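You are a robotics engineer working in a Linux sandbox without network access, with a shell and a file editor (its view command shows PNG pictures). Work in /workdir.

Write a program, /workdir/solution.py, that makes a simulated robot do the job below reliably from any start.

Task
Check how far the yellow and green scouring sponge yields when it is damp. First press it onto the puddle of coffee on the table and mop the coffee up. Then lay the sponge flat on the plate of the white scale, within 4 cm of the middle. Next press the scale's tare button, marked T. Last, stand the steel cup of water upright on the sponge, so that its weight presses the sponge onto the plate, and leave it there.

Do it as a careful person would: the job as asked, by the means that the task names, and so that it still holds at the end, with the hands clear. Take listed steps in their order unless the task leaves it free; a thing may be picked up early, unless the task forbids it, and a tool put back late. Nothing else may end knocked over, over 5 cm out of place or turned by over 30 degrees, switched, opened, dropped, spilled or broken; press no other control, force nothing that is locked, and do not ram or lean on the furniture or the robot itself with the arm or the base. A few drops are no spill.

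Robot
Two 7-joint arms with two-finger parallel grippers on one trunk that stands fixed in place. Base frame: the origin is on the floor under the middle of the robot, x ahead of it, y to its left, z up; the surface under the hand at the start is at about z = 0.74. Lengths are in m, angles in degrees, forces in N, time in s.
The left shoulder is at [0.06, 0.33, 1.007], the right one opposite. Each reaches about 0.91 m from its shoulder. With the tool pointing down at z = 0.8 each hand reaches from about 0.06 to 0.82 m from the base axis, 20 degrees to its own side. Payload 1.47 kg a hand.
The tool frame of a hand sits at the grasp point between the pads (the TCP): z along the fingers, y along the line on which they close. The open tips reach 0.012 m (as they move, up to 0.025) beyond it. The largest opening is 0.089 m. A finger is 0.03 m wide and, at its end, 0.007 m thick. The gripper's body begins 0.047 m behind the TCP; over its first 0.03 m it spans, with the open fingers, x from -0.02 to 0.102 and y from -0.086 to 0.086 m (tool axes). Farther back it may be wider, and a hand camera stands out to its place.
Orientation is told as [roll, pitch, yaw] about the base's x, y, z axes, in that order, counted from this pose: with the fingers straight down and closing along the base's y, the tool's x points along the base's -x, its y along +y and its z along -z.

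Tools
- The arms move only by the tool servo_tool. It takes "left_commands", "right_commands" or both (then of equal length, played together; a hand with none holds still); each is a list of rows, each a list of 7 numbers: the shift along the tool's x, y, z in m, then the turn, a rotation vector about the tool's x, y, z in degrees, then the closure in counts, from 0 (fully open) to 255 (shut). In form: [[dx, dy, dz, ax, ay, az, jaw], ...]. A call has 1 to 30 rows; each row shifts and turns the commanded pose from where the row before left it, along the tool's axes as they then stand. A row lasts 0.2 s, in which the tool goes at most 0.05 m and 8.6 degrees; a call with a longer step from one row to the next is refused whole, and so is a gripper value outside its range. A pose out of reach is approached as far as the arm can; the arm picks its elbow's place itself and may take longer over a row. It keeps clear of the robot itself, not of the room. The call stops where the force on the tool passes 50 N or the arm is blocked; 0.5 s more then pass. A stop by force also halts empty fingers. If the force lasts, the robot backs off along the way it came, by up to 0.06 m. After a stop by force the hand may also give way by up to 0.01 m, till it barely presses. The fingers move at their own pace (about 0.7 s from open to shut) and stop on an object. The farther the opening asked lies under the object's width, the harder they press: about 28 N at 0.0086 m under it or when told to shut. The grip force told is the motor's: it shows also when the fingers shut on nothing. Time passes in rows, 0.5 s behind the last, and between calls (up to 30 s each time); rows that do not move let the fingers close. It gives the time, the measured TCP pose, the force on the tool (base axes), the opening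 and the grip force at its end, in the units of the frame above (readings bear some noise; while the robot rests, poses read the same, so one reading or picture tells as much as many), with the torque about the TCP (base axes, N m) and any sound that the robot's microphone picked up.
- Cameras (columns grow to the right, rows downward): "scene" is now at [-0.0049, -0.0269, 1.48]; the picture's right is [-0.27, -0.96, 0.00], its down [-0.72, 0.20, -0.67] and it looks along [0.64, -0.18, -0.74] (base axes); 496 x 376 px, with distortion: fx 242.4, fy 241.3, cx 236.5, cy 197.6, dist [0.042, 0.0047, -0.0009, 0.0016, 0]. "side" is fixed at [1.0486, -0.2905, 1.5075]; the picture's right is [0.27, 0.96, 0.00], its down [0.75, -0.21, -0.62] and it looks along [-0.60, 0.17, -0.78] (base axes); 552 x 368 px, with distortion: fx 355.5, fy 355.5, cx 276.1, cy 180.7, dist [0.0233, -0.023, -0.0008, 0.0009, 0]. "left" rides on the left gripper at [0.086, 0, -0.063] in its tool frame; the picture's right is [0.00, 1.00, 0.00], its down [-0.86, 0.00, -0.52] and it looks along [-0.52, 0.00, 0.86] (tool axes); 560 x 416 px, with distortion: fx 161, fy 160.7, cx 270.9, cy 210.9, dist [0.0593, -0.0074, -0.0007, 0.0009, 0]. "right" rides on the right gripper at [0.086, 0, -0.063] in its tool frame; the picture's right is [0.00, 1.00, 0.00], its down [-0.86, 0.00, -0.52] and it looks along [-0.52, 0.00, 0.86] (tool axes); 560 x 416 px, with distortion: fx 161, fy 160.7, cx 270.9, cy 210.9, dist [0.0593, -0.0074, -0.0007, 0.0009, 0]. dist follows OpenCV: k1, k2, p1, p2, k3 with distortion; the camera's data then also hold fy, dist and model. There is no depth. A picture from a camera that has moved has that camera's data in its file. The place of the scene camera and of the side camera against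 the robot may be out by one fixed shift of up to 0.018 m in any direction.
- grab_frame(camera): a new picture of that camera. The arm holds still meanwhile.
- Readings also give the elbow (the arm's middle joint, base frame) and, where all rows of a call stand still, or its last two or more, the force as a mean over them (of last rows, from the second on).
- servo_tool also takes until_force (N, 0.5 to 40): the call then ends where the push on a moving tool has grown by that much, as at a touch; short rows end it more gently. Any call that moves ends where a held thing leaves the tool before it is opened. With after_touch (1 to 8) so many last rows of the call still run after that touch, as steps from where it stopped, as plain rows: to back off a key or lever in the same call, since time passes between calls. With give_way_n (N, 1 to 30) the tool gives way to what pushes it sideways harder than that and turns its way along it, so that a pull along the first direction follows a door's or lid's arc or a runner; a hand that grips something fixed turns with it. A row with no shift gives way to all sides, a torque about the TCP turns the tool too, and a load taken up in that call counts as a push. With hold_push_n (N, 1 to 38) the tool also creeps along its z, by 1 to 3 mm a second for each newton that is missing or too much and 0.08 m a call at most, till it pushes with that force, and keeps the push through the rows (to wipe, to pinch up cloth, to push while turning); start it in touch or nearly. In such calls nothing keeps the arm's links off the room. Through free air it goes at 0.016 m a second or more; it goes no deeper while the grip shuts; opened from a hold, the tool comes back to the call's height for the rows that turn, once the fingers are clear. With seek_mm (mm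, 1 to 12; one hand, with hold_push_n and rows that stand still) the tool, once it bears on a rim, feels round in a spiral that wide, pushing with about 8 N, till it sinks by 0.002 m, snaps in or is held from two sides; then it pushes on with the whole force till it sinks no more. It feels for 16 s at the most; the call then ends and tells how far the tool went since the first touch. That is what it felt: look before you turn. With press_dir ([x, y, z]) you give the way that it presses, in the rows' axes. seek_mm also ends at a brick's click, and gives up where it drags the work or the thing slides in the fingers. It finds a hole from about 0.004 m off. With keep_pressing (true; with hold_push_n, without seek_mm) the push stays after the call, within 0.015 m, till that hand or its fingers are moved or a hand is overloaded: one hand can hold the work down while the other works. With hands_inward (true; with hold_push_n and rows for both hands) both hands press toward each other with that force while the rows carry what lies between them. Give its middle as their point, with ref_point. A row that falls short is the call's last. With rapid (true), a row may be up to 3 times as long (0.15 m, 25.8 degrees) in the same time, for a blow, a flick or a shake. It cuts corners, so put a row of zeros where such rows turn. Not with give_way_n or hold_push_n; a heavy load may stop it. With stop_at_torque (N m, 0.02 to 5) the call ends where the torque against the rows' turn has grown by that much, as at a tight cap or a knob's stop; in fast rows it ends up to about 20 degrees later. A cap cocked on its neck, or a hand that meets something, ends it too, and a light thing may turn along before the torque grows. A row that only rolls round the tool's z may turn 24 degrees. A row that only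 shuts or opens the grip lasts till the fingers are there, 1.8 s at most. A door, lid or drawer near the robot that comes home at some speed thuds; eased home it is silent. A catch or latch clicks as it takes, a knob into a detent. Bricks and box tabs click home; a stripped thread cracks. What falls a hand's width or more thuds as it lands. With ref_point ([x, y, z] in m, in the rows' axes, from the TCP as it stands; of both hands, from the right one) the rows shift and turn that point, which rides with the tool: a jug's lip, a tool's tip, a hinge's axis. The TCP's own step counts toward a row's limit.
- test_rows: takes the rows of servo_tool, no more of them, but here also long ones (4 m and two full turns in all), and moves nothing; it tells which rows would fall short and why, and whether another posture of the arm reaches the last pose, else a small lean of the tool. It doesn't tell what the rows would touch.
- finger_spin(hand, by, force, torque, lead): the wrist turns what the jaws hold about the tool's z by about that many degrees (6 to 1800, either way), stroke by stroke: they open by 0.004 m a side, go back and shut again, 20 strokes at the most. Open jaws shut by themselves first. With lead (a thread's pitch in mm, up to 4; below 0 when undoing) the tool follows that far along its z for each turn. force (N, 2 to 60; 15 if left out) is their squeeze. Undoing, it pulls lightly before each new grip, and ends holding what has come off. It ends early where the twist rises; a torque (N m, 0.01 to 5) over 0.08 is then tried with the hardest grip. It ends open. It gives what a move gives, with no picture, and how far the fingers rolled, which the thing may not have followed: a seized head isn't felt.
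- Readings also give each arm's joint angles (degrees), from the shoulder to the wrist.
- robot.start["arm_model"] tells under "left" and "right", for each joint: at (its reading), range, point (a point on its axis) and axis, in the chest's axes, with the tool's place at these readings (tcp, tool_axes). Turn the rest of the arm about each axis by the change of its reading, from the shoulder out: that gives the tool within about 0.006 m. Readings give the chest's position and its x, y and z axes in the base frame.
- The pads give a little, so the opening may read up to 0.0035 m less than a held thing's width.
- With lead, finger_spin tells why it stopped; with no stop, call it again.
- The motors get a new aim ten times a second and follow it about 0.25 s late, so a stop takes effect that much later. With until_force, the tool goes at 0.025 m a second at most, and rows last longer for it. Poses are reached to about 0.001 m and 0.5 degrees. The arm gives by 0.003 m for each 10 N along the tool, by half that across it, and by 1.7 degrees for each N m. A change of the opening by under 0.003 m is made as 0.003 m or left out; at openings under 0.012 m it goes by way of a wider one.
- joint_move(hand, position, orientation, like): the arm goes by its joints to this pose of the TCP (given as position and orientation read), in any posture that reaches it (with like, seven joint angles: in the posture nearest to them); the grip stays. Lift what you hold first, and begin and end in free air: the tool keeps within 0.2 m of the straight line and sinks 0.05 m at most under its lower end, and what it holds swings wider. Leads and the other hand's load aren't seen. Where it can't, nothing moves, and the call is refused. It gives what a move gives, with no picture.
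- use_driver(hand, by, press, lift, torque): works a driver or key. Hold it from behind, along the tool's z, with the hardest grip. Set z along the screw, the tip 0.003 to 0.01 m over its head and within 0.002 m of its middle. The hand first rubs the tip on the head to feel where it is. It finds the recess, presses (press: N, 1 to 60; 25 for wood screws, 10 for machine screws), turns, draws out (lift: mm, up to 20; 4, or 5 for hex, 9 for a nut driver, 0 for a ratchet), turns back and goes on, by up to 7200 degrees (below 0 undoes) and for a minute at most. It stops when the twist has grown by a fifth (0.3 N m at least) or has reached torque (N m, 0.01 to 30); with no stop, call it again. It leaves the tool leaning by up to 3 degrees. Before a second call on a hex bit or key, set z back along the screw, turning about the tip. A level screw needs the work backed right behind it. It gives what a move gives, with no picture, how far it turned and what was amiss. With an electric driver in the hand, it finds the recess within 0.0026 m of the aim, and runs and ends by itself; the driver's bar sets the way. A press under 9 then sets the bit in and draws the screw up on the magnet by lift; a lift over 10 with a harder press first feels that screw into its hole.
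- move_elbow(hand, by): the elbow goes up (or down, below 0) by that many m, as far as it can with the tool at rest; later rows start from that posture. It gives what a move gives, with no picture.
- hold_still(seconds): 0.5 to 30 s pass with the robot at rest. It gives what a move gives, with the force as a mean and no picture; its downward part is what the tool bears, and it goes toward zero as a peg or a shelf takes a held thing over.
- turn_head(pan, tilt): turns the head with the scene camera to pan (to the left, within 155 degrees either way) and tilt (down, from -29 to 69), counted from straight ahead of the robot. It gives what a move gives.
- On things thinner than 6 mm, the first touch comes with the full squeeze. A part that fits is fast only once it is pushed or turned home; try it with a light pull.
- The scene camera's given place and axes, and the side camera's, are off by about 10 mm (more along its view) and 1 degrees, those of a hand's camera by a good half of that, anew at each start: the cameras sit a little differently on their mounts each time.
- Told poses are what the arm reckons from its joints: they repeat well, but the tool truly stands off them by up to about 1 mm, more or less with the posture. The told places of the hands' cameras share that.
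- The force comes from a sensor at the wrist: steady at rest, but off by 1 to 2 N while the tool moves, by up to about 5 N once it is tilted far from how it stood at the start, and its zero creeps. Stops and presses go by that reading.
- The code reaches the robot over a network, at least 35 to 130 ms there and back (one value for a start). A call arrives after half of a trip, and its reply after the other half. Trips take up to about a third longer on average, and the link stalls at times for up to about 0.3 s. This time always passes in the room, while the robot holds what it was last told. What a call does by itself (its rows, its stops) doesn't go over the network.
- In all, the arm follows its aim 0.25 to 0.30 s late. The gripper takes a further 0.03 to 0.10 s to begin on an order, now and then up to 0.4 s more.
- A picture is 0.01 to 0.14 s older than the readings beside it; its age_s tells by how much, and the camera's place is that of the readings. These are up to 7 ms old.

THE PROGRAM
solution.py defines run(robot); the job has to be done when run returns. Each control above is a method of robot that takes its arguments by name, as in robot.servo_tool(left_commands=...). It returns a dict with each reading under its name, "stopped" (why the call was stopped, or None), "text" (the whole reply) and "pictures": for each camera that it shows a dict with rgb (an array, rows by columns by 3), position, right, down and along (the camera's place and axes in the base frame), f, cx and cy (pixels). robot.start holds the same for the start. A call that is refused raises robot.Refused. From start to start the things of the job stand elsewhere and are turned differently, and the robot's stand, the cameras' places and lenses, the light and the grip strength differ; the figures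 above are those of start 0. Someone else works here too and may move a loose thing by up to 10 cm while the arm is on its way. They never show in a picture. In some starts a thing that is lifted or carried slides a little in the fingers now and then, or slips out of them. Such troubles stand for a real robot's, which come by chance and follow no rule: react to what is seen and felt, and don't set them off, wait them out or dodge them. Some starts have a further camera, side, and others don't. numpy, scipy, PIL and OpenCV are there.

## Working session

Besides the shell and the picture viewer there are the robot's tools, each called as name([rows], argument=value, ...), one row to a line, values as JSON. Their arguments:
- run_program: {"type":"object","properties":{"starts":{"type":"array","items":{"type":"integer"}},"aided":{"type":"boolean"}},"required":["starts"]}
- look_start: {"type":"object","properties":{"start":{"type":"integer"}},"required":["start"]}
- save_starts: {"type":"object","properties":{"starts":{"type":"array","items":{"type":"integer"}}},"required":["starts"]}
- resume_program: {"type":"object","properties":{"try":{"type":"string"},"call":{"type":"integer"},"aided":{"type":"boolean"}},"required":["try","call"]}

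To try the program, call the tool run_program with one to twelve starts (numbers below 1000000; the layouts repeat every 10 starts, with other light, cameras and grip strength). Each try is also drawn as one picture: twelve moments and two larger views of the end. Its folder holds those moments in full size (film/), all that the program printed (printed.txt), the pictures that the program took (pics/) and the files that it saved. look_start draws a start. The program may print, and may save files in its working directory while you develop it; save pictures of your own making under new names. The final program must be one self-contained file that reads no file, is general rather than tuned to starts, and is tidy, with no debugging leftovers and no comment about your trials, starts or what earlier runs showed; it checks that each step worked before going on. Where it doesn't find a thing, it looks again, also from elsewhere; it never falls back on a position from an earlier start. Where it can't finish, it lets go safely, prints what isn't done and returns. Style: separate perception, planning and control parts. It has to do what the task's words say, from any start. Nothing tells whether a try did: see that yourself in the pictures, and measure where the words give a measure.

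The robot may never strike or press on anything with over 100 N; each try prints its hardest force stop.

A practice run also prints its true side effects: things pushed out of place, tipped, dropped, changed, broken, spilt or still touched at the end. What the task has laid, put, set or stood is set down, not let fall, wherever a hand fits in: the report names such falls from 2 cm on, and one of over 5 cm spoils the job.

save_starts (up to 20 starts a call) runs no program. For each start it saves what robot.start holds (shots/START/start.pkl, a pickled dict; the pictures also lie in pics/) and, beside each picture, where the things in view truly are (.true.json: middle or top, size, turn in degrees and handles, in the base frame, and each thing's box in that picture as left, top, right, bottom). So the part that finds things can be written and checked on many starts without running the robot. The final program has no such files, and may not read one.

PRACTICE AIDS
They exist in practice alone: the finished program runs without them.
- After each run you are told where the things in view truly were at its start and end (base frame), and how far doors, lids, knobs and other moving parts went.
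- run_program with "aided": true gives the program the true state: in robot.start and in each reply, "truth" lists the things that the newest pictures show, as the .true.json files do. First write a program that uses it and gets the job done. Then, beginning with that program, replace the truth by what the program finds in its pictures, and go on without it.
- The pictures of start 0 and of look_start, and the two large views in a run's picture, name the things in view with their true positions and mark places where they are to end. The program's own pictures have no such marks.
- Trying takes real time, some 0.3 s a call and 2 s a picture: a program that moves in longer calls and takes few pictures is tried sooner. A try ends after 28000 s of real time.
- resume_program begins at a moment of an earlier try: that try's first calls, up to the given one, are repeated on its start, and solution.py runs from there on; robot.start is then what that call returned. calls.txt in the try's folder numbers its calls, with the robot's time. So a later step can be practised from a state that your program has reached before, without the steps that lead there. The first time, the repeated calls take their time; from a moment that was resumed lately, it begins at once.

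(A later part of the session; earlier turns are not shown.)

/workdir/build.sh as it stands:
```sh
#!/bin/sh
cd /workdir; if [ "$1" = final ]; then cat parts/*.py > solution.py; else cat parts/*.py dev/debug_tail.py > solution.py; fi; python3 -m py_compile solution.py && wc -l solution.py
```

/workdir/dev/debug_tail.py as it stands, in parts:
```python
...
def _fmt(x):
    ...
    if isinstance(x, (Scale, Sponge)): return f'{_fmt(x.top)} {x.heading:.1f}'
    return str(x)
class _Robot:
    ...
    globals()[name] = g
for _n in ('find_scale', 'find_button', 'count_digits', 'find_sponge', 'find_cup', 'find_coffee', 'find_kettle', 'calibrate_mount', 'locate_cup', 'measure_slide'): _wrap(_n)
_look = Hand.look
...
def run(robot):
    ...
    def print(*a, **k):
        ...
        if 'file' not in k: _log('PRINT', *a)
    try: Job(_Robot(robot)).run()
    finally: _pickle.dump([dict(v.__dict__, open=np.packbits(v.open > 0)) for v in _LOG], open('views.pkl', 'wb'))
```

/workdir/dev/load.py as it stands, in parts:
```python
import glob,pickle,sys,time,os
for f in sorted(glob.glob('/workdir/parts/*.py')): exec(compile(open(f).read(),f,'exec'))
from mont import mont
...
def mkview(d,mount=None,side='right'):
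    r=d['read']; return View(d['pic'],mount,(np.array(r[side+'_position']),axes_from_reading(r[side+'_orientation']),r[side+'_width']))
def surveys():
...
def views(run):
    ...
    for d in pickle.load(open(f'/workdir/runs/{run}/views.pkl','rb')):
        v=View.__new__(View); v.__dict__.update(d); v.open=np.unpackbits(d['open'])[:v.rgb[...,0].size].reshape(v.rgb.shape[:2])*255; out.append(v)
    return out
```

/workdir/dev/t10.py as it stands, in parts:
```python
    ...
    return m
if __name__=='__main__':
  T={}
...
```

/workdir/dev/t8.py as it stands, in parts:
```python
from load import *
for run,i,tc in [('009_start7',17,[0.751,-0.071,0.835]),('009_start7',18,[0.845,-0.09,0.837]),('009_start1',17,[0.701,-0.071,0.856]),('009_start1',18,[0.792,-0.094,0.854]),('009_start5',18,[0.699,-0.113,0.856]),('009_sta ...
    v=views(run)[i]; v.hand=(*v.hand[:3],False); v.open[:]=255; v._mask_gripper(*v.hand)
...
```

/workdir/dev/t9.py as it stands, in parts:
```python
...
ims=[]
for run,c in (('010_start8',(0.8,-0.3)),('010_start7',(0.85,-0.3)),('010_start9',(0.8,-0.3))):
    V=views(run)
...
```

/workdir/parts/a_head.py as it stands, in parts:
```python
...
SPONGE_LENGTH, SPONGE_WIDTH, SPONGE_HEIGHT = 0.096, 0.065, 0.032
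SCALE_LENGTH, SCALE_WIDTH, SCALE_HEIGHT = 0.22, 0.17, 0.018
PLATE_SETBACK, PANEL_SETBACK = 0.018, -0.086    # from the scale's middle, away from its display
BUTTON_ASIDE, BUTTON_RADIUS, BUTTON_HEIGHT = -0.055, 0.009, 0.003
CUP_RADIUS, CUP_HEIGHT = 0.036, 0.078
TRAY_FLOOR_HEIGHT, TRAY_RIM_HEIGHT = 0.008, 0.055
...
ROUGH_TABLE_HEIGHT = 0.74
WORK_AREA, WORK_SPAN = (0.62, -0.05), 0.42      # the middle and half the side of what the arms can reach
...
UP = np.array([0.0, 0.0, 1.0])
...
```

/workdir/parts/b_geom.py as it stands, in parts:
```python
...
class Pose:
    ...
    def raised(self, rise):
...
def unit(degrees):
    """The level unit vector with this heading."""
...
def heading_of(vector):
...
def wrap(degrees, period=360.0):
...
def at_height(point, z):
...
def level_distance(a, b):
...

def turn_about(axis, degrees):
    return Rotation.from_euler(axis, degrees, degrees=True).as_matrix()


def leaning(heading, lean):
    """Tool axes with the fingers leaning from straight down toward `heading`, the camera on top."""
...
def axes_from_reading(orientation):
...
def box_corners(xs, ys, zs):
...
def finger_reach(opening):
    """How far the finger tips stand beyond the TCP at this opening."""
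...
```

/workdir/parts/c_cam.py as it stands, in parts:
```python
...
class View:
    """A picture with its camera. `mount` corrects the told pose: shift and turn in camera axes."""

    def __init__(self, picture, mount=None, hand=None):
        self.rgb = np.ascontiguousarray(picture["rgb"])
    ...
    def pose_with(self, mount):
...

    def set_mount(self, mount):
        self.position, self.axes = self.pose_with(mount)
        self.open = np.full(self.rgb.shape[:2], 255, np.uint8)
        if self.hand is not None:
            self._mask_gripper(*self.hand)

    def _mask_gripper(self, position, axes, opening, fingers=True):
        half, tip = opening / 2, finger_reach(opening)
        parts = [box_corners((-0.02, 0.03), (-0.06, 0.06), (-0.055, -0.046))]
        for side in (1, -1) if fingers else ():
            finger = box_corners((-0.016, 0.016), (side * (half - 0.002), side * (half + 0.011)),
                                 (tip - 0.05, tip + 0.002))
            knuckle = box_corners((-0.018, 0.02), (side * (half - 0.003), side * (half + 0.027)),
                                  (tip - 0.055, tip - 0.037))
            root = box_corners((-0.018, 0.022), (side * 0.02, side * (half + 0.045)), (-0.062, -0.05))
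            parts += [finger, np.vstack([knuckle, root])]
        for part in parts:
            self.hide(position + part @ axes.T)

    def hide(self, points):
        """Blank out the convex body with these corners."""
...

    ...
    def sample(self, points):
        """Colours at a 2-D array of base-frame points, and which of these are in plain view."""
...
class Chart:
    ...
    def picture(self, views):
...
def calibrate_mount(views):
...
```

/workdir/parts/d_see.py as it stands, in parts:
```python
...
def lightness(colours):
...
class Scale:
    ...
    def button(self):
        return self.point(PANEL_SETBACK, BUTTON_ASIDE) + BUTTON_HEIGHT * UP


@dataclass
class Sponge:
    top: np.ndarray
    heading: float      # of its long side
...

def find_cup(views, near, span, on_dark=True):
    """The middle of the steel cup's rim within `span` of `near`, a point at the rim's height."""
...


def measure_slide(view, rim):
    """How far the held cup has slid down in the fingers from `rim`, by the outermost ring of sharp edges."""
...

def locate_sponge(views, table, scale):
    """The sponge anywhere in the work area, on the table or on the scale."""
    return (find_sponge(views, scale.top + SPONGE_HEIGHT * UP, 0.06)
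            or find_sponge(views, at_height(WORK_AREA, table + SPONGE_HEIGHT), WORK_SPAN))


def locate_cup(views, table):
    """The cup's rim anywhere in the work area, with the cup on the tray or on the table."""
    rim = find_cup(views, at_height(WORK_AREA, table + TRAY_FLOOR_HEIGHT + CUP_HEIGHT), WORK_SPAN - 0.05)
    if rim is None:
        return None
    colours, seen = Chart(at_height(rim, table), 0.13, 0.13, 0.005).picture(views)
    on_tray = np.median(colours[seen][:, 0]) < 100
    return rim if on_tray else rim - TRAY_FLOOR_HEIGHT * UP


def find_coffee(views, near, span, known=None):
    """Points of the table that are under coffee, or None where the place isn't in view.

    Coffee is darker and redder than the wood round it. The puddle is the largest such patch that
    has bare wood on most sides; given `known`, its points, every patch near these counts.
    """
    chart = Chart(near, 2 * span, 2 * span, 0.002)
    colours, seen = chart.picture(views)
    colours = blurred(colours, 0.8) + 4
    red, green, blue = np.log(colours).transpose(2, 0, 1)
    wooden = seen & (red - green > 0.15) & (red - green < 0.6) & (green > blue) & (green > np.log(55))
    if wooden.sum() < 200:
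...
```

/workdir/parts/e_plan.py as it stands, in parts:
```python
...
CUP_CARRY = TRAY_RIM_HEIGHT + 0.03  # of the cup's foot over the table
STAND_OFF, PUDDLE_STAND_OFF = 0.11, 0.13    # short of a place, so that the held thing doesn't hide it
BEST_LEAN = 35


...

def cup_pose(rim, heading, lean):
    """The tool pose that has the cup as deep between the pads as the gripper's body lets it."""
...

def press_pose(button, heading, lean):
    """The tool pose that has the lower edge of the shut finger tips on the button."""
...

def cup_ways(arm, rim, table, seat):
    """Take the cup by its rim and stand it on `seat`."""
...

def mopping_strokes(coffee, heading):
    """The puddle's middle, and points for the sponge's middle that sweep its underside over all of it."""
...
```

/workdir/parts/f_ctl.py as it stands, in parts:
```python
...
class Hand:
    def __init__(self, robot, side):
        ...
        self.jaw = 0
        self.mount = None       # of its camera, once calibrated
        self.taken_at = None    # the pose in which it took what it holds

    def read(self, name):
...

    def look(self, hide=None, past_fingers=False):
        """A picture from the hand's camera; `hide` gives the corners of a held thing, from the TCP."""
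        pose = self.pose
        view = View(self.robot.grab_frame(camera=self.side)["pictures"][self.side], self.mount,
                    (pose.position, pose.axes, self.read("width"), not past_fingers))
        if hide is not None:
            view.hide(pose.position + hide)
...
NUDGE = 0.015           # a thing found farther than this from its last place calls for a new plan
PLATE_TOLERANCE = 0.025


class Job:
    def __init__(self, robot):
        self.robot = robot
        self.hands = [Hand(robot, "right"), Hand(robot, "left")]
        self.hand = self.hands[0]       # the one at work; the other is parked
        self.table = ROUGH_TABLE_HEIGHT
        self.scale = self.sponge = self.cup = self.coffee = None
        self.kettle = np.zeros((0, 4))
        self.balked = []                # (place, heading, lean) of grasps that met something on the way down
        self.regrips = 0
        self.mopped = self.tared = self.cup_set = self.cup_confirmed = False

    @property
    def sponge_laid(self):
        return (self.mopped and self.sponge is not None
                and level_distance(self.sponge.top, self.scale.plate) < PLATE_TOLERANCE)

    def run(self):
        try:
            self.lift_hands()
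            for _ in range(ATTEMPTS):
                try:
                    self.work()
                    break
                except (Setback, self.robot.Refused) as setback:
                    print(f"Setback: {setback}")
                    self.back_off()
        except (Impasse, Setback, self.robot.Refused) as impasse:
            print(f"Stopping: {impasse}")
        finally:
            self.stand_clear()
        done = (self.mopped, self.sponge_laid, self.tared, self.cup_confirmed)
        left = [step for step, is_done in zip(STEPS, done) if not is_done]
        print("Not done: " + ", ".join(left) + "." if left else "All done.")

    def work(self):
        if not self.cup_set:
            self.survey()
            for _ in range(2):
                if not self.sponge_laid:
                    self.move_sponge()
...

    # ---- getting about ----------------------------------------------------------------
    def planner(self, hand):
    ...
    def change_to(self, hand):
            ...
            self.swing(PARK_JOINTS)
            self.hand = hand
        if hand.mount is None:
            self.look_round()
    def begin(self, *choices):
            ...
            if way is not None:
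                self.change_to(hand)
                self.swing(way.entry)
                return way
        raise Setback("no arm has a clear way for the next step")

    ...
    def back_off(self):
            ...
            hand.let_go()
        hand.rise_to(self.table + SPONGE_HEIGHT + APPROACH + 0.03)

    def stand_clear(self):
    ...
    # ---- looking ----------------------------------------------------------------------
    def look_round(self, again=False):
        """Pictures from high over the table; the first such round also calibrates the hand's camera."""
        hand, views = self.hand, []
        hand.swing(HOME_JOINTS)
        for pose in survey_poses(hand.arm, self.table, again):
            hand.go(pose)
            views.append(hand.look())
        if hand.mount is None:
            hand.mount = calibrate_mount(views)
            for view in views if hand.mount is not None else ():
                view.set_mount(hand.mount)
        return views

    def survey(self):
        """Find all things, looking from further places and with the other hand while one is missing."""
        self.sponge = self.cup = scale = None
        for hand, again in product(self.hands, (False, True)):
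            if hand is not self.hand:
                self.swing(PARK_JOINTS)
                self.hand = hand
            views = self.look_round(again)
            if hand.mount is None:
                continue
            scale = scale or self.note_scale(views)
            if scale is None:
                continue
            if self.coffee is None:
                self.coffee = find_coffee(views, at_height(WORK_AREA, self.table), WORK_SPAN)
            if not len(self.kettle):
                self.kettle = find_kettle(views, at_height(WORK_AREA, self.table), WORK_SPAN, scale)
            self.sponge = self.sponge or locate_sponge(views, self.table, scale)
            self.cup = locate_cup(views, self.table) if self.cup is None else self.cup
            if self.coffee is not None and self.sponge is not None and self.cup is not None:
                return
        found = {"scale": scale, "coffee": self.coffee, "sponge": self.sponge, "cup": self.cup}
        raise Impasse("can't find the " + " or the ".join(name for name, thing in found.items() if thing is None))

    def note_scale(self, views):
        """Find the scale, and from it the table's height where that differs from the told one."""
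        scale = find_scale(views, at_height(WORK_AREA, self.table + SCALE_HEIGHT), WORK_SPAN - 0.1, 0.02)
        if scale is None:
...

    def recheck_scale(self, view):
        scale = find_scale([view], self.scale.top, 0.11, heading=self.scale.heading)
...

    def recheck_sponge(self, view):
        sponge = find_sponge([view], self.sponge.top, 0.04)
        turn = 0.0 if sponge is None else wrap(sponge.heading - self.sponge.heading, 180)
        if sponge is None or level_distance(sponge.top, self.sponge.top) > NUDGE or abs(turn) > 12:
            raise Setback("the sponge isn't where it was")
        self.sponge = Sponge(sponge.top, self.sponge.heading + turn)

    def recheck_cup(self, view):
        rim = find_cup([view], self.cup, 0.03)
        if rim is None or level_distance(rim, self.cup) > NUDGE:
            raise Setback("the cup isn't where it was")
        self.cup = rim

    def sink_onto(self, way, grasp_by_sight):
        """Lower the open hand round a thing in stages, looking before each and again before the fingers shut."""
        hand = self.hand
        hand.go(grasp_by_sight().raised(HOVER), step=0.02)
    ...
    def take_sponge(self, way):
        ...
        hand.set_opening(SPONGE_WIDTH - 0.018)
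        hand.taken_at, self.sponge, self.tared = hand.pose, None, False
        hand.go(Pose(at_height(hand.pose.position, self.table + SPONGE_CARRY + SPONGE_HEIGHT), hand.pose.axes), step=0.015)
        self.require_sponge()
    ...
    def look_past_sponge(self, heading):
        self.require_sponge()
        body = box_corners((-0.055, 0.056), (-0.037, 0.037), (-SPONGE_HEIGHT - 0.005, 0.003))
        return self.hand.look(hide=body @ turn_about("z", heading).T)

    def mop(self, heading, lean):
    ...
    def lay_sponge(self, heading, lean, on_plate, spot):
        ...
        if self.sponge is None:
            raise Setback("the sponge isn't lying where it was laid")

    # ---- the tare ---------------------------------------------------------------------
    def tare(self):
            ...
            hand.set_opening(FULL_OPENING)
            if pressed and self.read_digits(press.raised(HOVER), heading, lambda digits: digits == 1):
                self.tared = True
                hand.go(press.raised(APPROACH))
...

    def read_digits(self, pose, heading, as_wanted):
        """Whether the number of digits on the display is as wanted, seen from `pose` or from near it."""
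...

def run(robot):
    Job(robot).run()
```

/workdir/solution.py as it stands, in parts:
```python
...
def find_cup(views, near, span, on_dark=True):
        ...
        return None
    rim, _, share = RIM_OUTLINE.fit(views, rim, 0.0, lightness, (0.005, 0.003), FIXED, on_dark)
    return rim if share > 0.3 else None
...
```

```bash
cd /workdir && cp -r parts dev/parts_v1 && python3 - <<'E'
import re
def sub(path, old, new, count=1):
    s=open(path).read(); assert s.count(old)>=1, (path, old); 
    assert count!=1 or s.count(old)==1, ('many', path, old)
    open(path,'w').write(s.replace(old,new))
def between(path, a, b, new):
    s=open(path).read(); i=s.index(a); j=s.index(b,i) if b else len(s)
    open(path,'w').write(s[:i]+new+s[j:])
B,D,P,F=('parts/'+n for n in ('b_geom.py','d_see.py','e_plan.py','f_ctl.py'))

sub(B,'''def turn_about(''','''def snapped(measured, nominal, tolerance=0.004):
    """The value nearest to the nominal one that a measurement with this tolerance allows."""
    return float(np.clip(nominal, measured - tolerance, measured + tolerance))


def turn_about(''')

sub(D,'''        return self.point(PANEL_SETBACK, BUTTON_ASIDE) + BUTTON_HEIGHT * UP
''','''        return self.point(PANEL_SETBACK, BUTTON_ASIDE) + BUTTON_HEIGHT * UP

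    def covers(self, point):
        back, left = ((point - self.top) @ unit(self.heading + turn) for turn in (0, 90))
        return abs(back) < SCALE_LENGTH / 2 + 0.01 and abs(left) < SCALE_WIDTH / 2 + 0.01
''')
between(D,'def find_cup(','def measure_slide(','''def sponge_in_place(view, sponge):
    """Whether enough of the sponge's edge is in view, and all of that where it was on the white plate."""
    points, normals = SPONGE_OUTLINE.placed(sponge.top, sponge.heading)
    (inside, outside), seen = view.sample([points - 0.006 * normals, points + 0.006 * normals])
    contrast = (lightness(outside) - lightness(inside))[seen.all(0)]
    return len(contrast) >= 16 and (contrast > 0.3).mean() > 0.9


def fit_rim(views, near, span, on_dark):
    """How well a cup's rim fits within `span` of `near`, a point at about its height, and its middle."""
    chart = Chart(near, 2 * span + 0.09, 2 * span + 0.09, 0.002 if span > 0.05 else 0.001)
    score, rim, _ = RIM_OUTLINE.search(views, chart, lightness, 20 * chart.step, on_dark)
    rim, _, share = RIM_OUTLINE.fit(views, rim, 0.0, lightness, (0.005, 0.003), 0.002 if on_dark else FIXED, on_dark)
    return (score + share, at_height(rim, near[2])) if score > 0.4 and share > 0.3 else (0.0, None)


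def find_cup(view, near, scale):
    """The middle of the steel cup's rim, close to `near`."""
    return fit_rim([view], near, 0.03, on_dark=not scale.covers(near))[1]


''')
between(D,'def locate_cup(','def find_coffee(','''def locate_cup(views, table, scale):
    """The cup's rim anywhere in the work area, with the cup on the tray, the table, the scale or the sponge."""
    supports = [(at_height(WORK_AREA, table + TRAY_FLOOR_HEIGHT), WORK_SPAN - 0.05, True),
                (at_height(WORK_AREA, table), WORK_SPAN - 0.05, True),
                (scale.top, SCALE_LENGTH / 2, False),
                (scale.plate + SPONGE_HEIGHT * UP, SPONGE_LENGTH / 2 + 0.02, False)]
    fits = [fit_rim(views, foot + CUP_HEIGHT * UP, span, on_dark) for foot, span, on_dark in supports]
    return max(fits, key=lambda fit: fit[0])[1]


''')

sub(P,'''STAND_OFF, PUDDLE_STAND_OFF = 0.11, 0.13    # short of a place, so that the held thing doesn't hide it
''','''STAND_OFF, PUDDLE_STAND_OFF = 0.11, 0.13    # short of a place, so that the held thing doesn't hide it
PEEK = 0.02                         # short of the sponge's middle, so that its far end shows past the cup
''')
between(P,'def cup_pose(','def press_pose(','''def rim_to_tcp(axes):
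    """From the middle of the rim to the TCP, with the cup as deep between the pads as the gripper lets it."""
    return axes @ [-0.01, 0.0, min(0.02, 0.04 - CUP_RADIUS * np.hypot(*axes[:2, 2]))]


def cup_pose(foot, heading, lean):
    """The tool pose that holds the cup, the middle of its underside at `foot`."""
    axes = leaning(heading, lean)
    return Pose(foot + CUP_HEIGHT * UP + rim_to_tcp(axes), axes)


''')
between(P,'def cup_ways(','def mopping_strokes(','''def cup_ways(arm, foot, table, goal, goal_headings, stand_off):
    """Take the cup from `foot` and stand it at `goal`, with room to look at that from `stand_off`."""
    ways, carry = [], table + CUP_CARRY
    for take, lean, stand in product(range(-75, 76, 15), (27, 35, 43, 50, 57), goal_headings):
        grasp, down = cup_pose(foot, take, lean), cup_pose(goal, stand, lean)
        over, short = (cup_pose(at_height(goal - back * unit(stand), carry), stand, lean) for back in (0.0, stand_off))
        route = [grasp.raised(APPROACH), grasp, cup_pose(at_height(foot, carry), take, lean),
                 over, short, over, down, down.raised(APPROACH)]
        ways.append(Way(lean, (take, stand), route, 3e-4 * abs(lean - BEST_LEAN) + 3e-5 * abs(take - stand)))
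    return ways


''')
sub(P,'def cup_ways(arm, foot,','def cup_ways(foot,')

sub(F,'''        self.mount = None       # of its camera, once calibrated
''','''        self.mount = None       # of its camera, once calibrated
        self.album = []         # its latest views, to calibrate on
''')
between(F,'    def look(self, hide','# =====','''    def look(self, past_fingers=False):
        pose = self.pose
        view = View(self.robot.grab_frame(camera=self.side)["pictures"][self.side], self.mount,
                    (pose.position, pose.axes, self.read("width"), not past_fingers))
        self.album = self.album[-15:] + [view]
        return view

    def calibrate(self):
        """Work out from the latest views how the camera sits; views from nearer by make that finer."""
        mount = calibrate_mount(self.album)
        if mount is not None:
            self.mount = mount
            for view in self.album:
                view.set_mount(mount)


''')
between(F,'class Job:','    # ---- getting about','''class Job:
    def __init__(self, robot):
        self.robot = robot
        self.hands = [Hand(robot, "right"), Hand(robot, "left")]
        self.hand = self.hands[0]       # the one at work; the other is parked
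        self.table = ROUGH_TABLE_HEIGHT
        self.scale = self.sponge = self.coffee = None
        self.rim = self.cup_home = None     # where the cup's rim is, and where its foot last stood off the scale
        self.kettle = np.zeros((0, 4))
        self.balked = []                # (place, heading, lean) of grasps that met something on the way down
        self.regrips = 0
        self.mopped = self.sponge_set = self.tared = self.cup_set = False

    @property
    def sponge_laid(self):
        return (self.sponge_set and self.sponge is not None
                and level_distance(self.sponge.top, self.scale.plate) < PLATE_TOLERANCE)

    @property
    def cup_stood(self):
        return (self.cup_set and self.rim is not None and self.sponge_laid
                and np.linalg.norm(self.rim - CUP_HEIGHT * UP - self.sponge.top) < NUDGE)

    def run(self):
        try:
            self.lift_hands()
            for _ in range(ATTEMPTS):
                try:
                    self.work()
                    break
                except (Setback, self.robot.Refused) as setback:
                    print(f"Setback: {setback}")
                    self.back_off()
        except (Impasse, Setback, self.robot.Refused) as impasse:
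            print(f"Stopping: {impasse}")
        finally:
            self.stand_clear()
        done = (self.mopped, self.sponge_laid, self.tared, self.cup_stood)
        left = [step for step, is_done in zip(STEPS, done) if not is_done]
        print("Not done: " + ", ".join(left) + "." if left else "All done.")

    def work(self):
        """Look round, then do whatever is still to be done, in the task's order."""
        self.survey()
        if self.scale.covers(self.rim) and not (self.sponge_laid and self.tared):
            self.clear_scale()
            self.survey()
        for _ in range(2):
            if not self.sponge_laid:
                self.move_sponge()
        if not self.sponge_laid:
            raise Setback("the sponge isn't on the middle of the plate")
        if not self.tared:
            self.tare()
        if not self.cup_stood:
            self.stand_cup()
            self.confirm_cup()

''')
sub(F,'''                self.change_to(hand)
                self.swing(way.entry)
''','''                self.change_to(hand)
                self.swing(way.entry)
                hand.calibrate()
''')
sub(F,'''        hand.rise_to(self.table + SPONGE_HEIGHT + APPROACH + 0.03)
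''','''        hand.rise_to(self.table + CLEAR_HEIGHT)
''')
sub(F,'''PLATE_TOLERANCE = 0.025
''','''PLATE_TOLERANCE = 0.025
CLEAR_HEIGHT = 0.22     # of the TCP over the table, from which the arm may swing
''')
between(F,'    def look_round(','    def recheck_scale(','''    def look_round(self, again=False):
        """Pictures from high over the table, on which the hand's camera is also calibrated."""
        hand, views = self.hand, []
        hand.swing(HOME_JOINTS)
        for pose in survey_poses(hand.arm, self.table, again):
            hand.go(pose)
            views.append(hand.look())
        hand.calibrate()
        return views

    def survey(self):
        """Find all things, looking from further places and with the other hand while one is missing."""
        scale = sponge = self.rim = None
        for hand, again in product(self.hands, (False, True)):
            if hand is not self.hand:
                self.swing(PARK_JOINTS)
                self.hand = hand
            views = self.look_round(again)
            if hand.mount is not None and scale is None:
                scale = self.note_scale(views)
            if hand.mount is None or scale is None:
                continue
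            if self.coffee is None:
                self.coffee = find_coffee(views, at_height(WORK_AREA, self.table), WORK_SPAN)
            if not len(self.kettle):
                self.kettle = find_kettle(views, at_height(WORK_AREA, self.table), WORK_SPAN, scale)
            if self.rim is None:
                self.note_cup(views)
            sponge = sponge or locate_sponge(views, self.table, scale)
            if self.coffee is not None and self.rim is not None and (sponge or scale.covers(self.rim)):
                self.sponge = sponge or self.sponge     # under the cup it may not show
                return
        found = {"scale": scale, "coffee": self.coffee, "sponge": sponge, "upright cup": self.rim}
        self.sponge = sponge
        raise Impasse("can't find the " + " or the ".join(name for name, thing in found.items() if thing is None))

    def note_scale(self, views):
        """Find the scale, and from it the table's height where that differs from the told one."""
        scale = find_scale(views, at_height(WORK_AREA, self.table + SCALE_HEIGHT), WORK_SPAN - 0.1, 0.02)
        if scale is None:
            return None
        self.table = snapped(scale.top[2] - SCALE_HEIGHT, self.table)
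        self.scale = Scale(at_height(scale.top, self.table + SCALE_HEIGHT), scale.heading)
        return self.scale

    def note_cup(self, views):
        """Find the cup; one that has come down by the tare button may have pressed it."""
        self.rim = locate_cup(views, self.table, self.scale)
        if self.rim is None:
            return
        if not self.scale.covers(self.rim):
            self.cup_home = self.rim - CUP_HEIGHT * UP
        if level_distance(self.rim, self.scale.button) < 2 * CUP_RADIUS:
            self.tared = False

''')
between(F,'    def recheck_sponge(','    def sink_onto(','''    def recheck_sponge(self, view):
        before, self.sponge = self.sponge, find_sponge([view], self.sponge.top, 0.04)
        if self.sponge is None or level_distance(self.sponge.top, before.top) > NUDGE:
            raise Setback("the sponge isn't where it was")
        turn = wrap(self.sponge.heading - before.heading, 180)
        self.sponge.heading = before.heading + turn
        if abs(turn) > 12:
            raise Setback("the sponge has been turned")

    def recheck_cup(self, view):
        rim = find_cup(view, self.rim, self.scale)
        if rim is None or level_distance(rim, self.rim) > NUDGE:
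            raise Setback("the cup isn't where it was")
        self.rim = rim

''')
sub(F,'''        hand.taken_at, self.sponge, self.tared = hand.pose, None, False
''','''        hand.taken_at, self.sponge = hand.pose, None
        self.sponge_set = self.tared = False
''')
sub(F,'''        body = box_corners((-0.055, 0.056), (-0.037, 0.037), (-SPONGE_HEIGHT - 0.005, 0.003))
        return self.hand.look(hide=body @ turn_about("z", heading).T)
''','''        view = self.hand.look()
        body = box_corners((-0.055, 0.056), (-0.037, 0.037), (-SPONGE_HEIGHT - 0.005, 0.003))
        view.hide(self.hand.pose.position + body @ turn_about("z", heading).T)
        return view
''')
sub(F,'''            raise Setback("the sponge isn't lying where it was laid")
''','''            raise Setback("the sponge isn't lying where it was laid")
        self.sponge_set = on_plate
''')
sub(F,'''            if pressed and self.read_digits(press.raised(HOVER), heading, lambda digits: digits == 1):
''','''            if pressed and self.shows_zero(heading, expected=True):
''')
between(F,'    def read_digits(','def run(robot)','''    def shows_zero(self, heading, expected):
        """Whether the display shows a single digit, None if unreadable; a surprise is read again from elsewhere."""
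        pose, zero = self.hand.pose, None
        for back, left, rise in ((0.0, 0.0, 0.0), (0.03, 0.04, 0.02), (0.06, 0.0, 0.05)):
            if rise:
                shift = -back * unit(heading) + left * unit(heading + 90) + rise * UP
                self.hand.go(Pose(pose.position + shift, pose.axes))
            digits = count_digits(self.hand.look(), self.scale)
            zero = zero if digits is None else digits == 1
            if zero == expected:
                break
        return zero

    # ---- the cup ----------------------------------------------------------------------
    def stand_cup(self):
        def onto_sponge(arm):
            headings = [arm.bearing(self.sponge.top) + turn * arm.outward for turn in (30, 10, -10)]
            return cup_ways(self.rim - CUP_HEIGHT * UP, self.table, self.sponge.top, headings, STAND_OFF)

        way = self.begin(onto_sponge)
        heading, lean = way.headings[1], way.lean
        self.take_cup(way)
        self.carry_cup(self.sponge.top - PEEK * unit(heading), heading, lean)
        if not sponge_in_place(self.look_past_cup(), self.sponge):
            self.carry_cup(self.sponge.top - STAND_OFF * unit(heading), heading, lean)
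            self.recheck_sponge(self.look_past_cup())
        self.set_cup_down(self.sponge.top, heading, lean)
        self.cup_set = True

    def clear_scale(self):
        """Take a cup that has come onto the scale too early back to where it stood."""
        if self.cup_home is None:
            raise Impasse("the cup is on the scale already")
        way = self.begin(lambda arm: cup_ways(self.rim - CUP_HEIGHT * UP, self.table, self.cup_home,
                                              (-60, -45, -20, 20), 0.0))
        self.take_cup(way)
        self.set_cup_down(self.cup_home, way.headings[1], way.lean)
        self.hand.rise_to(self.table + CLEAR_HEIGHT)

    def take_cup(self, way):
        hand = self.hand

        def grasp_by_sight():
            self.recheck_cup(hand.look(past_fingers=True))
            return cup_pose(self.rim - CUP_HEIGHT * UP, way.headings[0], way.lean)

        self.sink_onto(way, grasp_by_sight)
        hand.set_opening(2 * CUP_RADIUS + 0.003)
        hand.set_opening(2 * CUP_RADIUS - 0.015)
        hand.taken_at, self.cup_set, self.slide = hand.pose, False, 0.0
        hand.go(cup_pose(at_height(self.rim, self.table + CUP_CARRY), way.headings[0], way.lean), step=0.008)
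        self.look_past_cup()
        if self.slide > 0.008 and self.regrips < 2:
            self.regrips += 1
            raise Setback("the cup slid in the fingers and is taken afresh")

    def require_cup(self):
        if not self.hand.grips(2 * CUP_RADIUS - 0.011, 2 * CUP_RADIUS + 0.006, 8.0):
            raise Setback("the cup isn't in the fingers")

    def look_past_cup(self):
        """Note how far the cup has slid down in the fingers; a view with the cup blanked out."""
        self.require_cup()
        pose, view = self.hand.pose, self.hand.look(past_fingers=True)
        rim = pose.position - rim_to_tcp(pose.axes)
        self.slide = max(measure_slide(view, rim), 0.0)
        ring, normals = RIM_OUTLINE.placed(rim, 0.0)
        view.hide(np.vstack([ring + 0.003 * normals, ring - (CUP_HEIGHT + self.slide) * UP]))
        view.hide_fingers()
        return view

    def carry_cup(self, place, heading, lean):
        """Carry the cup gently to over this place, higher by what it has slid."""
        pose = cup_pose(at_height(place, self.table + CUP_CARRY + self.slide), heading, lean)
        self.hand.rise_to(pose.position[2])
        self.hand.go(pose, step=0.012, turn=3.0)
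        self.require_cup()

    def set_cup_down(self, foot, heading, lean):
        hand, down = self.hand, cup_pose(foot, heading, lean)
        self.carry_cup(foot, heading, lean)
        if not hand.touch_down(down.raised(-0.008), 3.5):
            raise Setback("the cup didn't come to rest")
        self.require_cup()
        hand.let_go()
        hand.go(down.raised(HOVER), step=0.008)

    def confirm_cup(self):
        """The rim must be over the sponge at the height of an upright cup, and the scale must bear it."""
        hand = self.hand
        pose, heading = hand.pose, heading_of(hand.pose.axes[:, 0])
        for back in (0.0, 0.04, 0.08):
            if back:
                hand.go(Pose(pose.position + back * (0.6 * UP - unit(heading)), pose.axes))
            self.rim = find_cup(hand.look(), self.sponge.top + CUP_HEIGHT * UP, self.scale)
            if self.cup_stood:
                break
        else:
            raise Setback("the cup isn't seen upright on the middle of the sponge")
        if self.shows_zero(heading, expected=False):
            self.tared = False
            raise Setback("the scale shows zero under the cup")


''')
sub(F,'''        self.regrips = 0
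''','''        self.slide, self.regrips = 0.0, 0   # how far the held cup has slid down, and how often it was taken afresh
''')
# the fingers' mask becomes a method of its own
C='parts/c_cam.py'
between(C,'    def set_mount(','    def hide(self','''    def set_mount(self, mount):
        self.position, self.axes = self.pose_with(mount)
        self.open = np.full(self.rgb.shape[:2], 255, np.uint8)
        self._hide_tool_part(box_corners((-0.02, 0.03), (-0.06, 0.06), (-0.055, -0.046)))

    def hide_fingers(self):
        half, tip = self.opening / 2, finger_reach(self.opening)
        for side in (1, -1):
            finger = box_corners((-0.016, 0.016), (side * (half - 0.002), side * (half + 0.011)),
                                 (tip - 0.05, tip + 0.002))
            knuckle = box_corners((-0.018, 0.02), (side * (half - 0.003), side * (half + 0.027)),
                                  (tip - 0.055, tip - 0.037))
            root = box_corners((-0.018, 0.022), (side * 0.02, side * (half + 0.045)), (-0.062, -0.05))
            self._hide_tool_part(finger)
            self._hide_tool_part(np.vstack([knuckle, root]))

    def _hide_tool_part(self, corners):
        self.hide(self.tool.position + corners @ self.tool.axes.T)

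''')
sub(C,'''    """A picture with its camera. `mount` corrects the told pose: shift and turn in camera axes."""

    def __init__(self, picture, mount=None, hand=None):''','''    """A picture from a hand's camera. `mount` corrects its told pose: shift and turn in camera axes."""

    def __init__(self, picture, mount, tool, opening, fingers_hidden):''')
sub(C,'''        self.hand = hand
''','''        self.tool, self.opening, self.fingers_hidden = tool, opening, fingers_hidden
''')
sub(C,'''(-0.055, -0.046)))

''','''(-0.055, -0.046)))
        if self.fingers_hidden:
            self.hide_fingers()

''')
sub(F,'''        pose = self.pose
        view = View(self.robot.grab_frame(camera=self.side)["pictures"][self.side], self.mount,
                    (pose.position, pose.axes, self.read("width"), not past_fingers))
''','''        picture = self.robot.grab_frame(camera=self.side)["pictures"][self.side]
        view = View(picture, self.mount, self.pose, self.read("width"), fingers_hidden=not past_fingers)
''')
# dev helpers
sub('dev/load.py','''return View(d['pic'],mount,(np.array(r[side+'_position']),axes_from_reading(r[side+'_orientation']),r[side+'_width']))''','''return View(d['pic'],mount,Pose(np.array(r[side+'_position']),axes_from_reading(r[side+'_orientation'])),r[side+'_width'],True)''')
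sub('dev/load.py','''*255; out.append(v)''','''*255; out.append(v)
        if 'hand' in d: v.tool,v.opening,v.fingers_hidden=Pose(*d['hand'][:2]),d['hand'][2],(d['hand']+(True,))[3]
        else: v.tool=Pose(*d['tool'])''')
sub('dev/debug_tail.py',"open=np.packbits(v.open > 0))","open=np.packbits(v.open > 0), tool=(v.tool.position, v.tool.axes))")
sub('dev/debug_tail.py',"'measure_slide')","'measure_slide', 'sponge_in_place', 'fit_rim')")
sub('dev/debug_tail.py',"    return str(x)","    if isinstance(x, tuple): return ' '.join(_fmt(y) for y in x)\n    if isinstance(x, float): return f'{x:.3f}'\n    return str(x)")
E
./build.sh; cd dev; cat > t11.py <<'E'
from load import *
def rep(name,V,true):
    sc=find_scale(V,at_height(WORK_AREA,0.758),WORK_SPAN-0.1,0.02); sc=Scale(at_height(sc.top,0.758),sc.heading); table=0.74
    supports = [(at_height(WORK_AREA, table + TRAY_FLOOR_HEIGHT), WORK_SPAN - 0.05, True),(at_height(WORK_AREA, table), WORK_SPAN - 0.05, True),(sc.top, SCALE_LENGTH / 2, False),(sc.plate + SPONGE_HEIGHT * UP, SPONGE_LENGTH / 2 + 0.02, False)]
    out=[]
    for foot,span,d in supports:
        near=foot+CUP_HEIGHT*UP; chart = Chart(near, 2 * span + 0.09, 2 * span + 0.09, 0.002)
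        score, rim, _ = RIM_OUTLINE.search(V, chart, lightness, 20 * chart.step, d)
        r,_,share=RIM_OUTLINE.fit(V, rim, 0.0, lightness, (0.005, 0.003), 0.002 if d else FIXED, d)
        out.append(f'{score:.2f}/{share:.2f} {r.round(3)}')
    sp=locate_sponge(V,0.74,sc)
    print(name,*out,sep=' | ',end=' '); print('sponge',sp and sp.top.round(3))
if __name__=='__main__':
  for run in ('009_start1','009_start5','010_start2','010_start6','010_start8','010_start9'): rep(run,views(run)[:5],None)
  V=views('010_start8')
  for a in (18,23,28,33): rep(f'8:{a}',V[a:a+5],None)
  rep('7:18',views('010_start7')[18:23],None)
E
python3 t11.py
```

```text
1423 solution.py
009_start1 | 0.77/0.41 [ 0.794 -0.298  0.833] | 0.55/0.38 [ 0.799 -0.302  0.827] | 0.15/0.24 [ 0.637 -0.147  0.836] | 0.08/0.12 [0.705 0.004 0.868] sponge [ 0.6   -0.122  0.772]
009_start5 | 0.75/0.46 [ 0.794 -0.344  0.832] | 0.53/0.31 [ 0.803 -0.35   0.82 ] | 0.18/0.24 [ 0.631 -0.183  0.836] | 0.08/0.25 [ 0.702 -0.234  0.868] sponge [ 0.536 -0.184  0.772]
010_start2 | 0.78/0.51 [ 0.798 -0.298  0.83 ] | 0.55/0.44 [ 0.8   -0.3    0.827] | 0.16/0.28 [ 0.635 -0.143  0.836] | 0.09/0.09 [ 0.73  -0.102  0.868] sponge [ 0.431 -0.077  0.772]
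010_start6 | 0.74/0.44 [ 0.847 -0.297  0.832] | 0.49/0.38 [ 0.849 -0.3    0.827] | 0.15/0.15 [ 0.745 -0.126  0.836] | 0.08/0.08 [ 0.906 -0.12   0.868] sponge [ 0.559 -0.128  0.772]
010_start8 | 0.68/0.40 [ 0.798 -0.299  0.83 ] | 0.62/0.38 [ 0.802 -0.299  0.823] | 0.15/0.26 [ 0.64  -0.148  0.836] | 0.10/0.26 [ 0.798 -0.189  0.868] sponge [ 0.444 -0.08   0.772]
010_start9 | 0.68/0.56 [ 0.796 -0.297  0.833] | 0.50/0.44 [ 0.804 -0.301  0.821] | 0.16/0.24 [ 0.639 -0.147  0.836] | 0.09/0.39 [ 0.799 -0.192  0.868] sponge [0.428 0.014 0.772]
8:18 | 0.31/0.17 [0.739 0.312 0.831] | 0.31/0.19 [ 1.005 -0.292  0.817] | 0.44/0.47 [ 0.72  -0.127  0.836] | 0.18/0.26 [ 0.709 -0.126  0.868] sponge [ 0.791 -0.096  0.79 ]
8:23 | 0.32/0.09 [ 0.605 -0.314  0.825] | 0.31/0.11 [ 0.605 -0.312  0.82 ] | 0.42/0.49 [ 0.719 -0.126  0.836] | 0.17/0.28 [ 0.703 -0.131  0.868] sponge [ 0.803 -0.095  0.772]
8:28 | 0.32/0.15 [ 0.603 -0.304  0.823] | 0.33/0.13 [ 0.603 -0.305  0.814] | 0.48/0.52 [ 0.718 -0.126  0.836] | 0.24/0.32 [ 0.709 -0.098  0.868] sponge [ 0.797 -0.088  0.79 ]
8:33 | 0.34/0.13 [ 0.603 -0.303  0.824] | 0.35/0.19 [ 0.604 -0.304  0.815] | 0.48/0.54 [ 0.716 -0.127  0.836] | 0.23/0.24 [ 0.704 -0.098  0.868] sponge [ 0.792 -0.088  0.79 ]
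7:18 | 0.67/0.51 [ 0.84  -0.317  0.831] | 0.42/0.38 [ 0.844 -0.319  0.829] | 0.19/0.23 [ 0.816 -0.087  0.836] | 0.11/0.18 [ 0.791 -0.041  0.868] sponge [ 0.846 -0.089  0.79 ]
```

```bash
cd /workdir && cat > dev/ed.py <<'E'
def sub(path, old, new):
    s=open(path).read(); assert s.count(old)==1, (s.count(old), path, old)
    open(path,'w').write(s.replace(old,new))
def between(path, a, b, new):
    s=open(path).read(); i=s.index(a); j=s.index(b,i) if b else len(s)
    open(path,'w').write(s[:i]+new+s[j:])
A,B,C,D,P,F=('/workdir/parts/'+n for n in ('a_head.py','b_geom.py','c_cam.py','d_see.py','e_plan.py','f_ctl.py'))
T='/workdir/dev/debug_tail.py'
E
cd dev && python3 - <<'E'
from ed import *
between(D,'def fit_rim(','def measure_slide(','''def fit_rim(views, near, span, on_dark, height_slack=FIXED):
    """How well a cup's rim fits within `span` of `near`, a point at its height, and its middle."""
    chart = Chart(near, 2 * span + 0.09, 2 * span + 0.09, 0.002 if span > 0.05 else 0.001)
    score, rim, _ = RIM_OUTLINE.search(views, chart, lightness, 20 * chart.step, on_dark)
    rim, _, share = RIM_OUTLINE.fit(views, rim, 0.0, lightness, (0.005, 0.003), height_slack, on_dark)
    return (score, at_height(rim, near[2])) if score > (0.4 if on_dark else 0.33) and share > 0.3 else (0.0, None)


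def find_cup(view, near, scale):
    """The middle of the steel cup's rim, close to `near`."""
    on_dark = not scale.covers(near)
    return fit_rim([view], near, 0.03, on_dark, 0.001 if on_dark else FIXED)[1]


''')
between(D,'def locate_sponge(','def find_coffee(','''def locate_sponge(views, table, scale):
    """The sponge anywhere in the work area, on the table or on the scale."""
    sponge = (find_sponge(views, scale.top + SPONGE_HEIGHT * UP, 0.06)
              or find_sponge(views, at_height(WORK_AREA, table + SPONGE_HEIGHT), WORK_SPAN))
    if sponge is not None:
        sponge.top[2] = (scale.top[2] if scale.covers(sponge.top) else table) + SPONGE_HEIGHT
    return sponge


def locate_cup(views, table, scale):
    """The cup's rim anywhere in the work area, with the cup on the tray, the table, the scale or the sponge."""
    fits = []
    for foot, span, on_scale in ((at_height(WORK_AREA, table + TRAY_FLOOR_HEIGHT), WORK_SPAN - 0.05, False),
                                 (scale.top, SCALE_LENGTH / 2, True),
                                 (scale.plate + SPONGE_HEIGHT * UP, SPONGE_LENGTH / 2 + 0.02, True)):
        score, rim = fit_rim(views, foot + CUP_HEIGHT * UP, span, on_dark=not on_scale)
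        if rim is not None and scale.covers(rim) == on_scale:
            fits.append((score, rim))
    if not fits:
        return None
    rim = max(fits, key=lambda fit: fit[0])[1]
    colours, seen = Chart(at_height(rim, table), 0.13, 0.13, 0.005).picture(views)
    on_table = not scale.covers(rim) and np.median(colours[seen][:, 0]) > 100
    return rim - on_table * TRAY_FLOOR_HEIGHT * UP


''')
sub(T,"    try: Job(_Robot(robot)).run()\n","    try:\n        job = Job(_Robot(robot)); globals().get('_before', lambda j: None)(job); job.run(); globals().get('_after', lambda j: None)(job)\n")
E
cat > t12.py <<'E'
from load import *
for p in sorted(glob.glob('../runs/009_*')+glob.glob('../runs/010_*')):
    run=p.split('/')[-1]; V=views(run); s=int(run.split('start')[1])%10; off=np.array([0.05*(s in(6,7)),-0.05*(s==5),0]); rim=np.array([0.8,-0.3,0.826])+off
    m=calibrate_mount(V[:14]); out=[]
    for slack in (FIXED,0.0003,0.001):
        for i in (14,15,16):
            V[i].set_mount(m); sc,r=fit_rim([V[i]],rim,0.03,True,slack); out.append(str(((r-rim)[:2]*1000).round(1)) if r is not None else 'None')
        out.append('|')
    print(run,*out)
E
python3 t12.py
```

```text
009_start1 [1.1 0.5] [-0.2 -1.2] [ 0.  -1.7] | [-1.2 -2.2] [-0.1 -1.3] [-0.  -1.7] | [ 0.5 -1.7] [ 0.3 -1.8] [-0.  -1.8] |
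009_start5 [-2.7  3.2] [-0.2  3.2] [-1.9  0.7] | [-2.9  3.5] [-2.2 -0.3] [-1.1  1.1] | [-4.3  5.6] [-0.6  0.4] [-0.7  0.5] |
009_start7 [0.6 0.6] [-0.1  1.1] [0.5 0.3] | [0.2 1.2] [0.1 1. ] [0.5 0.3] | [0.7 0.8] [0.5 0.7] [0.5 0.5] |
010_start2 [ 1.2 -0.1] [ 0.6 -0.6] [ 1.2 -2.2] | [ 0.7 -0.4] [ 0.5 -0.9] [ 1.1 -2.1] | [ 1.1 -0.8] [ 0.8 -1.2] [ 1.  -1.8] |
010_start3 [0.9 2.6] [0.1 2. ] [-0.4 -0.7] | [0.9 2.4] [-0.1  1. ] [-0.3 -0.5] | [ 0.8 -0.3] [0.4 0.5] [-0.2 -0.5] |
010_start4 [0.8 1. ] [0.5 0.4] [ 0.8 -0.3] | [0.7 0.5] [0.6 0.2] [ 0.8 -0.3] | [ 1.1 -0. ] [ 1.  -0.3] [ 0.9 -0.4] |
010_start6 [2.8 1.9] [1.8 1. ] [ 1.8 -0.5] | [2.6 1.6] [1.6 0.6] [ 1.7 -0.3] | [2.3 0.6] [2.  0.4] [ 1.7 -0. ] |
010_start7 [0.  0.2] [0.4 0.5] [ 0.8 -0.4] | [0.7 0.9] [0.5 0.3] [ 0.8 -0.3] | [1.  0.2] [ 1.  -0.1] [ 0.9 -0.3] |
010_start8 [1.1 0.3] [ 0.4 -2. ] [ 0.2 -2.5] | [1.2 0. ] [ 0.6 -2.2] [ 0.2 -2.5] | [ 1.2 -2.3] [ 1.  -2.7] [ 0.2 -2.5] |
010_start9 [ 0.1 -0.4] [-0.3  0. ] [-0.2 -0.8] | [ 0.1 -0.2] [-0.2 -0.2] [-0.2 -0.9] | [ 0.5 -0.7] [ 0.1 -0.6] [-0.2 -0.9] |
```

```bash
cd /workdir/dev && python3 - <<'E'
from ed import *
sub(D,'def fit_rim(views, near, span, on_dark, height_slack=FIXED):','def fit_rim(views, near, span, on_dark):')
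sub(D,'(0.005, 0.003), height_slack, on_dark)','(0.005, 0.003), FIXED, on_dark)')
sub(D,'return (score, at_height(rim, near[2])) if','return (score, rim) if')
sub(D,'''    on_dark = not scale.covers(near)
    return fit_rim([view], near, 0.03, on_dark, 0.001 if on_dark else FIXED)[1]''','''    return fit_rim([view], near, 0.03, on_dark=not scale.covers(near))[1]''')
E
cat > x_after.py <<'E'

def _after(job):
    _log('=== survey with cup on sponge'); job.survey(); _log('   stood', job.cup_stood, _fmt(job.rim), _fmt(job.sponge))
    home = job.cup_home
    _log('=== to table'); job.cup_home = at_height(job.coffee.mean(0), job.table); job.clear_scale(); job.survey(); _log('   rim', _fmt(job.rim))
    _log('=== again'); job.run()
    _log('=== to tray'); job.cup_home = home; job.tared = False; job.survey(); job.cup_home = home; job.run()
E
cd .. && ./build.sh && cat dev/x_after.py >> solution.py
```

```text
1434 solution.py
```

run_program(starts=[2,6], aided=true)

```text
start 2: the program crashed; ended at 264 s after 155 calls; force stops 0; side effects: none; picture: runs/011_start2/film.png
truly, at the start (base frame, m): sponge middle [0.429, -0.076, 0.756]; packing scale pan top [0.798, -0.09, 0.758], turned -90.0 degrees; packing scale tare button middle [0.694, -0.145, 0.759], slid to -0.0 (shut 0.0, open 0.002); steel cup middle [0.8, -0.3, 0.787], turned -90.0 degrees; white kettle lid middle [0.603, -0.371, 0.963], turned to -0.0 degrees (shut 0.0, open 82.0); white kettle middle [0.577, -0.361, 0.862], turned 160.0 degrees; white kettle switch middle [0.588, -0.262, 0.786], turned to 0.0 degrees (shut 0.0, open 14.0); kettle base middle [0.607, -0.371, 0.759], turned 160.0 degrees; wicker tray middle [0.67, -0.365, 0.767], turned -90.0 degrees; kettle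 base cord middle [0.698, -0.499, 0.824]; kettle base plug middle [0.75, -0.538, 0.93], turned 180.0 degrees; polishing pad middle [0.79, 0.08, 0.757], turned -90.0 degrees; packing scale middle [0.78, -0.09, 0.749], turned -90.0 degrees
truly, at the end (base frame, m): sponge middle [0.8, -0.091, 0.774]; packing scale pan top [0.798, -0.09, 0.758], turned -90.0 degrees; packing scale tare button middle [0.694, -0.145, 0.759], slid to -0.0 (shut 0.0, open 0.002); steel cup middle [0.575, 0.034, 0.779], turned -55.0 degrees; white kettle lid middle [0.603, -0.371, 0.963], turned to -0.0 degrees (shut 0.0, open 82.0); white kettle middle [0.577, -0.361, 0.862], turned 160.0 degrees; white kettle switch middle [0.588, -0.262, 0.786], turned to 0.0 degrees (shut 0.0, open 14.0); polishing pad middle [0.79, 0.08, 0.757], turned -90.0 degrees; kettle base middle [0.607, -0.371, 0.759], turned 160.0 degrees; kettle base plug middle [0.75, -0.538, 0.93], turned 180.0 degrees
truly, parts that move: packing scale tare button slides from 0 (shut) to 2 (open) mm: -0 at the start, -0 to 1.4 on the way, -0 at the end; white kettle lid turns from 0 (shut) to 82 (open) degrees: -0 at the start, -0 to -0 on the way, -0 at the end; white kettle switch turns from 0 (shut) to 14 (open) degrees: 0 at the start, 0 to 0 on the way, 0 at the end
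All done.
Traceback (most recent call last):
  File "solution.py", line 1433, in run
    job = Job(_Robot(robot)); globals().get('_before', lambda j: None)(job); job.run(); globals().get('_after', lambda j: None)(job)
                                                                                        ~~~~~~~~~~~~~~~~~~~~~~~~~~~~~~~~~~~~~~~^^^^^
  File "solution.py", line 1439, in _after
    _log('=== to table'); job.cup_home = at_height(job.coffee.mean(0), job.table); job.clear_scale(); job.survey(); _log('   rim', _fmt(job.rim))
                                                                                                      ~~~~~~~~~~^^
  File "solution.py", line 1114, in survey
    raise Impasse("can't find the " + " or the ".join(name for name, thing in found.items() if thing is None))
<run_path>.Impasse: can't find the upright cup

start 6: the program crashed; ended at 292 s after 184 calls; force stops 0; side effects: none; picture: runs/011_start6/film.png
truly, at the start (base frame, m): sponge middle [0.557, -0.128, 0.756]; packing scale pan top [0.848, -0.09, 0.758], turned -90.0 degrees; packing scale tare button middle [0.744, -0.145, 0.759], slid to -0.0 (shut 0.0, open 0.002); steel cup middle [0.85, -0.3, 0.787], turned -90.0 degrees; white kettle lid middle [0.653, -0.371, 0.963], turned to -0.0 degrees (shut 0.0, open 82.0); white kettle middle [0.627, -0.361, 0.862], turned 160.0 degrees; white kettle switch middle [0.638, -0.262, 0.786], turned to 0.0 degrees (shut 0.0, open 14.0); kettle base middle [0.657, -0.371, 0.759], turned 160.0 degrees; wicker tray middle [0.72, -0.365, 0.767], turned -90.0 degrees
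truly, at the end (base frame, m): sponge middle [0.85, -0.089, 0.774]; packing scale pan top [0.848, -0.09, 0.758], turned -90.0 degrees; packing scale tare button middle [0.744, -0.145, 0.759], slid to -0.0 (shut 0.0, open 0.002); steel cup middle [0.621, 0.033, 0.779], turned -58.0 degrees; white kettle lid middle [0.653, -0.371, 0.963], turned to -0.0 degrees (shut 0.0, open 82.0); white kettle middle [0.627, -0.361, 0.862], turned 160.0 degrees; white kettle switch middle [0.638, -0.262, 0.786], turned to 0.0 degrees (shut 0.0, open 14.0)
truly, parts that move: packing scale tare button slides from 0 (shut) to 2 (open) mm: -0 at the start, -0 to 1.4 on the way, -0 at the end; white kettle lid turns from 0 (shut) to 82 (open) degrees: -0 at the start, -0 to -0 on the way, -0 at the end; white kettle switch turns from 0 (shut) to 14 (open) degrees: 0 at the start, 0 to 0 on the way, 0 at the end
Setback: the cup slid in the fingers and is taken afresh
All done.
Traceback (most recent call last):
  File "solution.py", line 1433, in run
    job = Job(_Robot(robot)); globals().get('_before', lambda j: None)(job); job.run(); globals().get('_after', lambda j: None)(job)
                                                                                        ~~~~~~~~~~~~~~~~~~~~~~~~~~~~~~~~~~~~~~~^^^^^
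  File "solution.py", line 1439, in _after
    _log('=== to table'); job.cup_home = at_height(job.coffee.mean(0), job.table); job.clear_scale(); job.survey(); _log('   rim', _fmt(job.rim))
                                                                                                      ~~~~~~~~~~^^
  File "solution.py", line 1114, in survey
    raise Impasse("can't find the " + " or the ".join(name for name, thing in found.items() if thing is None))
<run_path>.Impasse: can't find the upright cup
```

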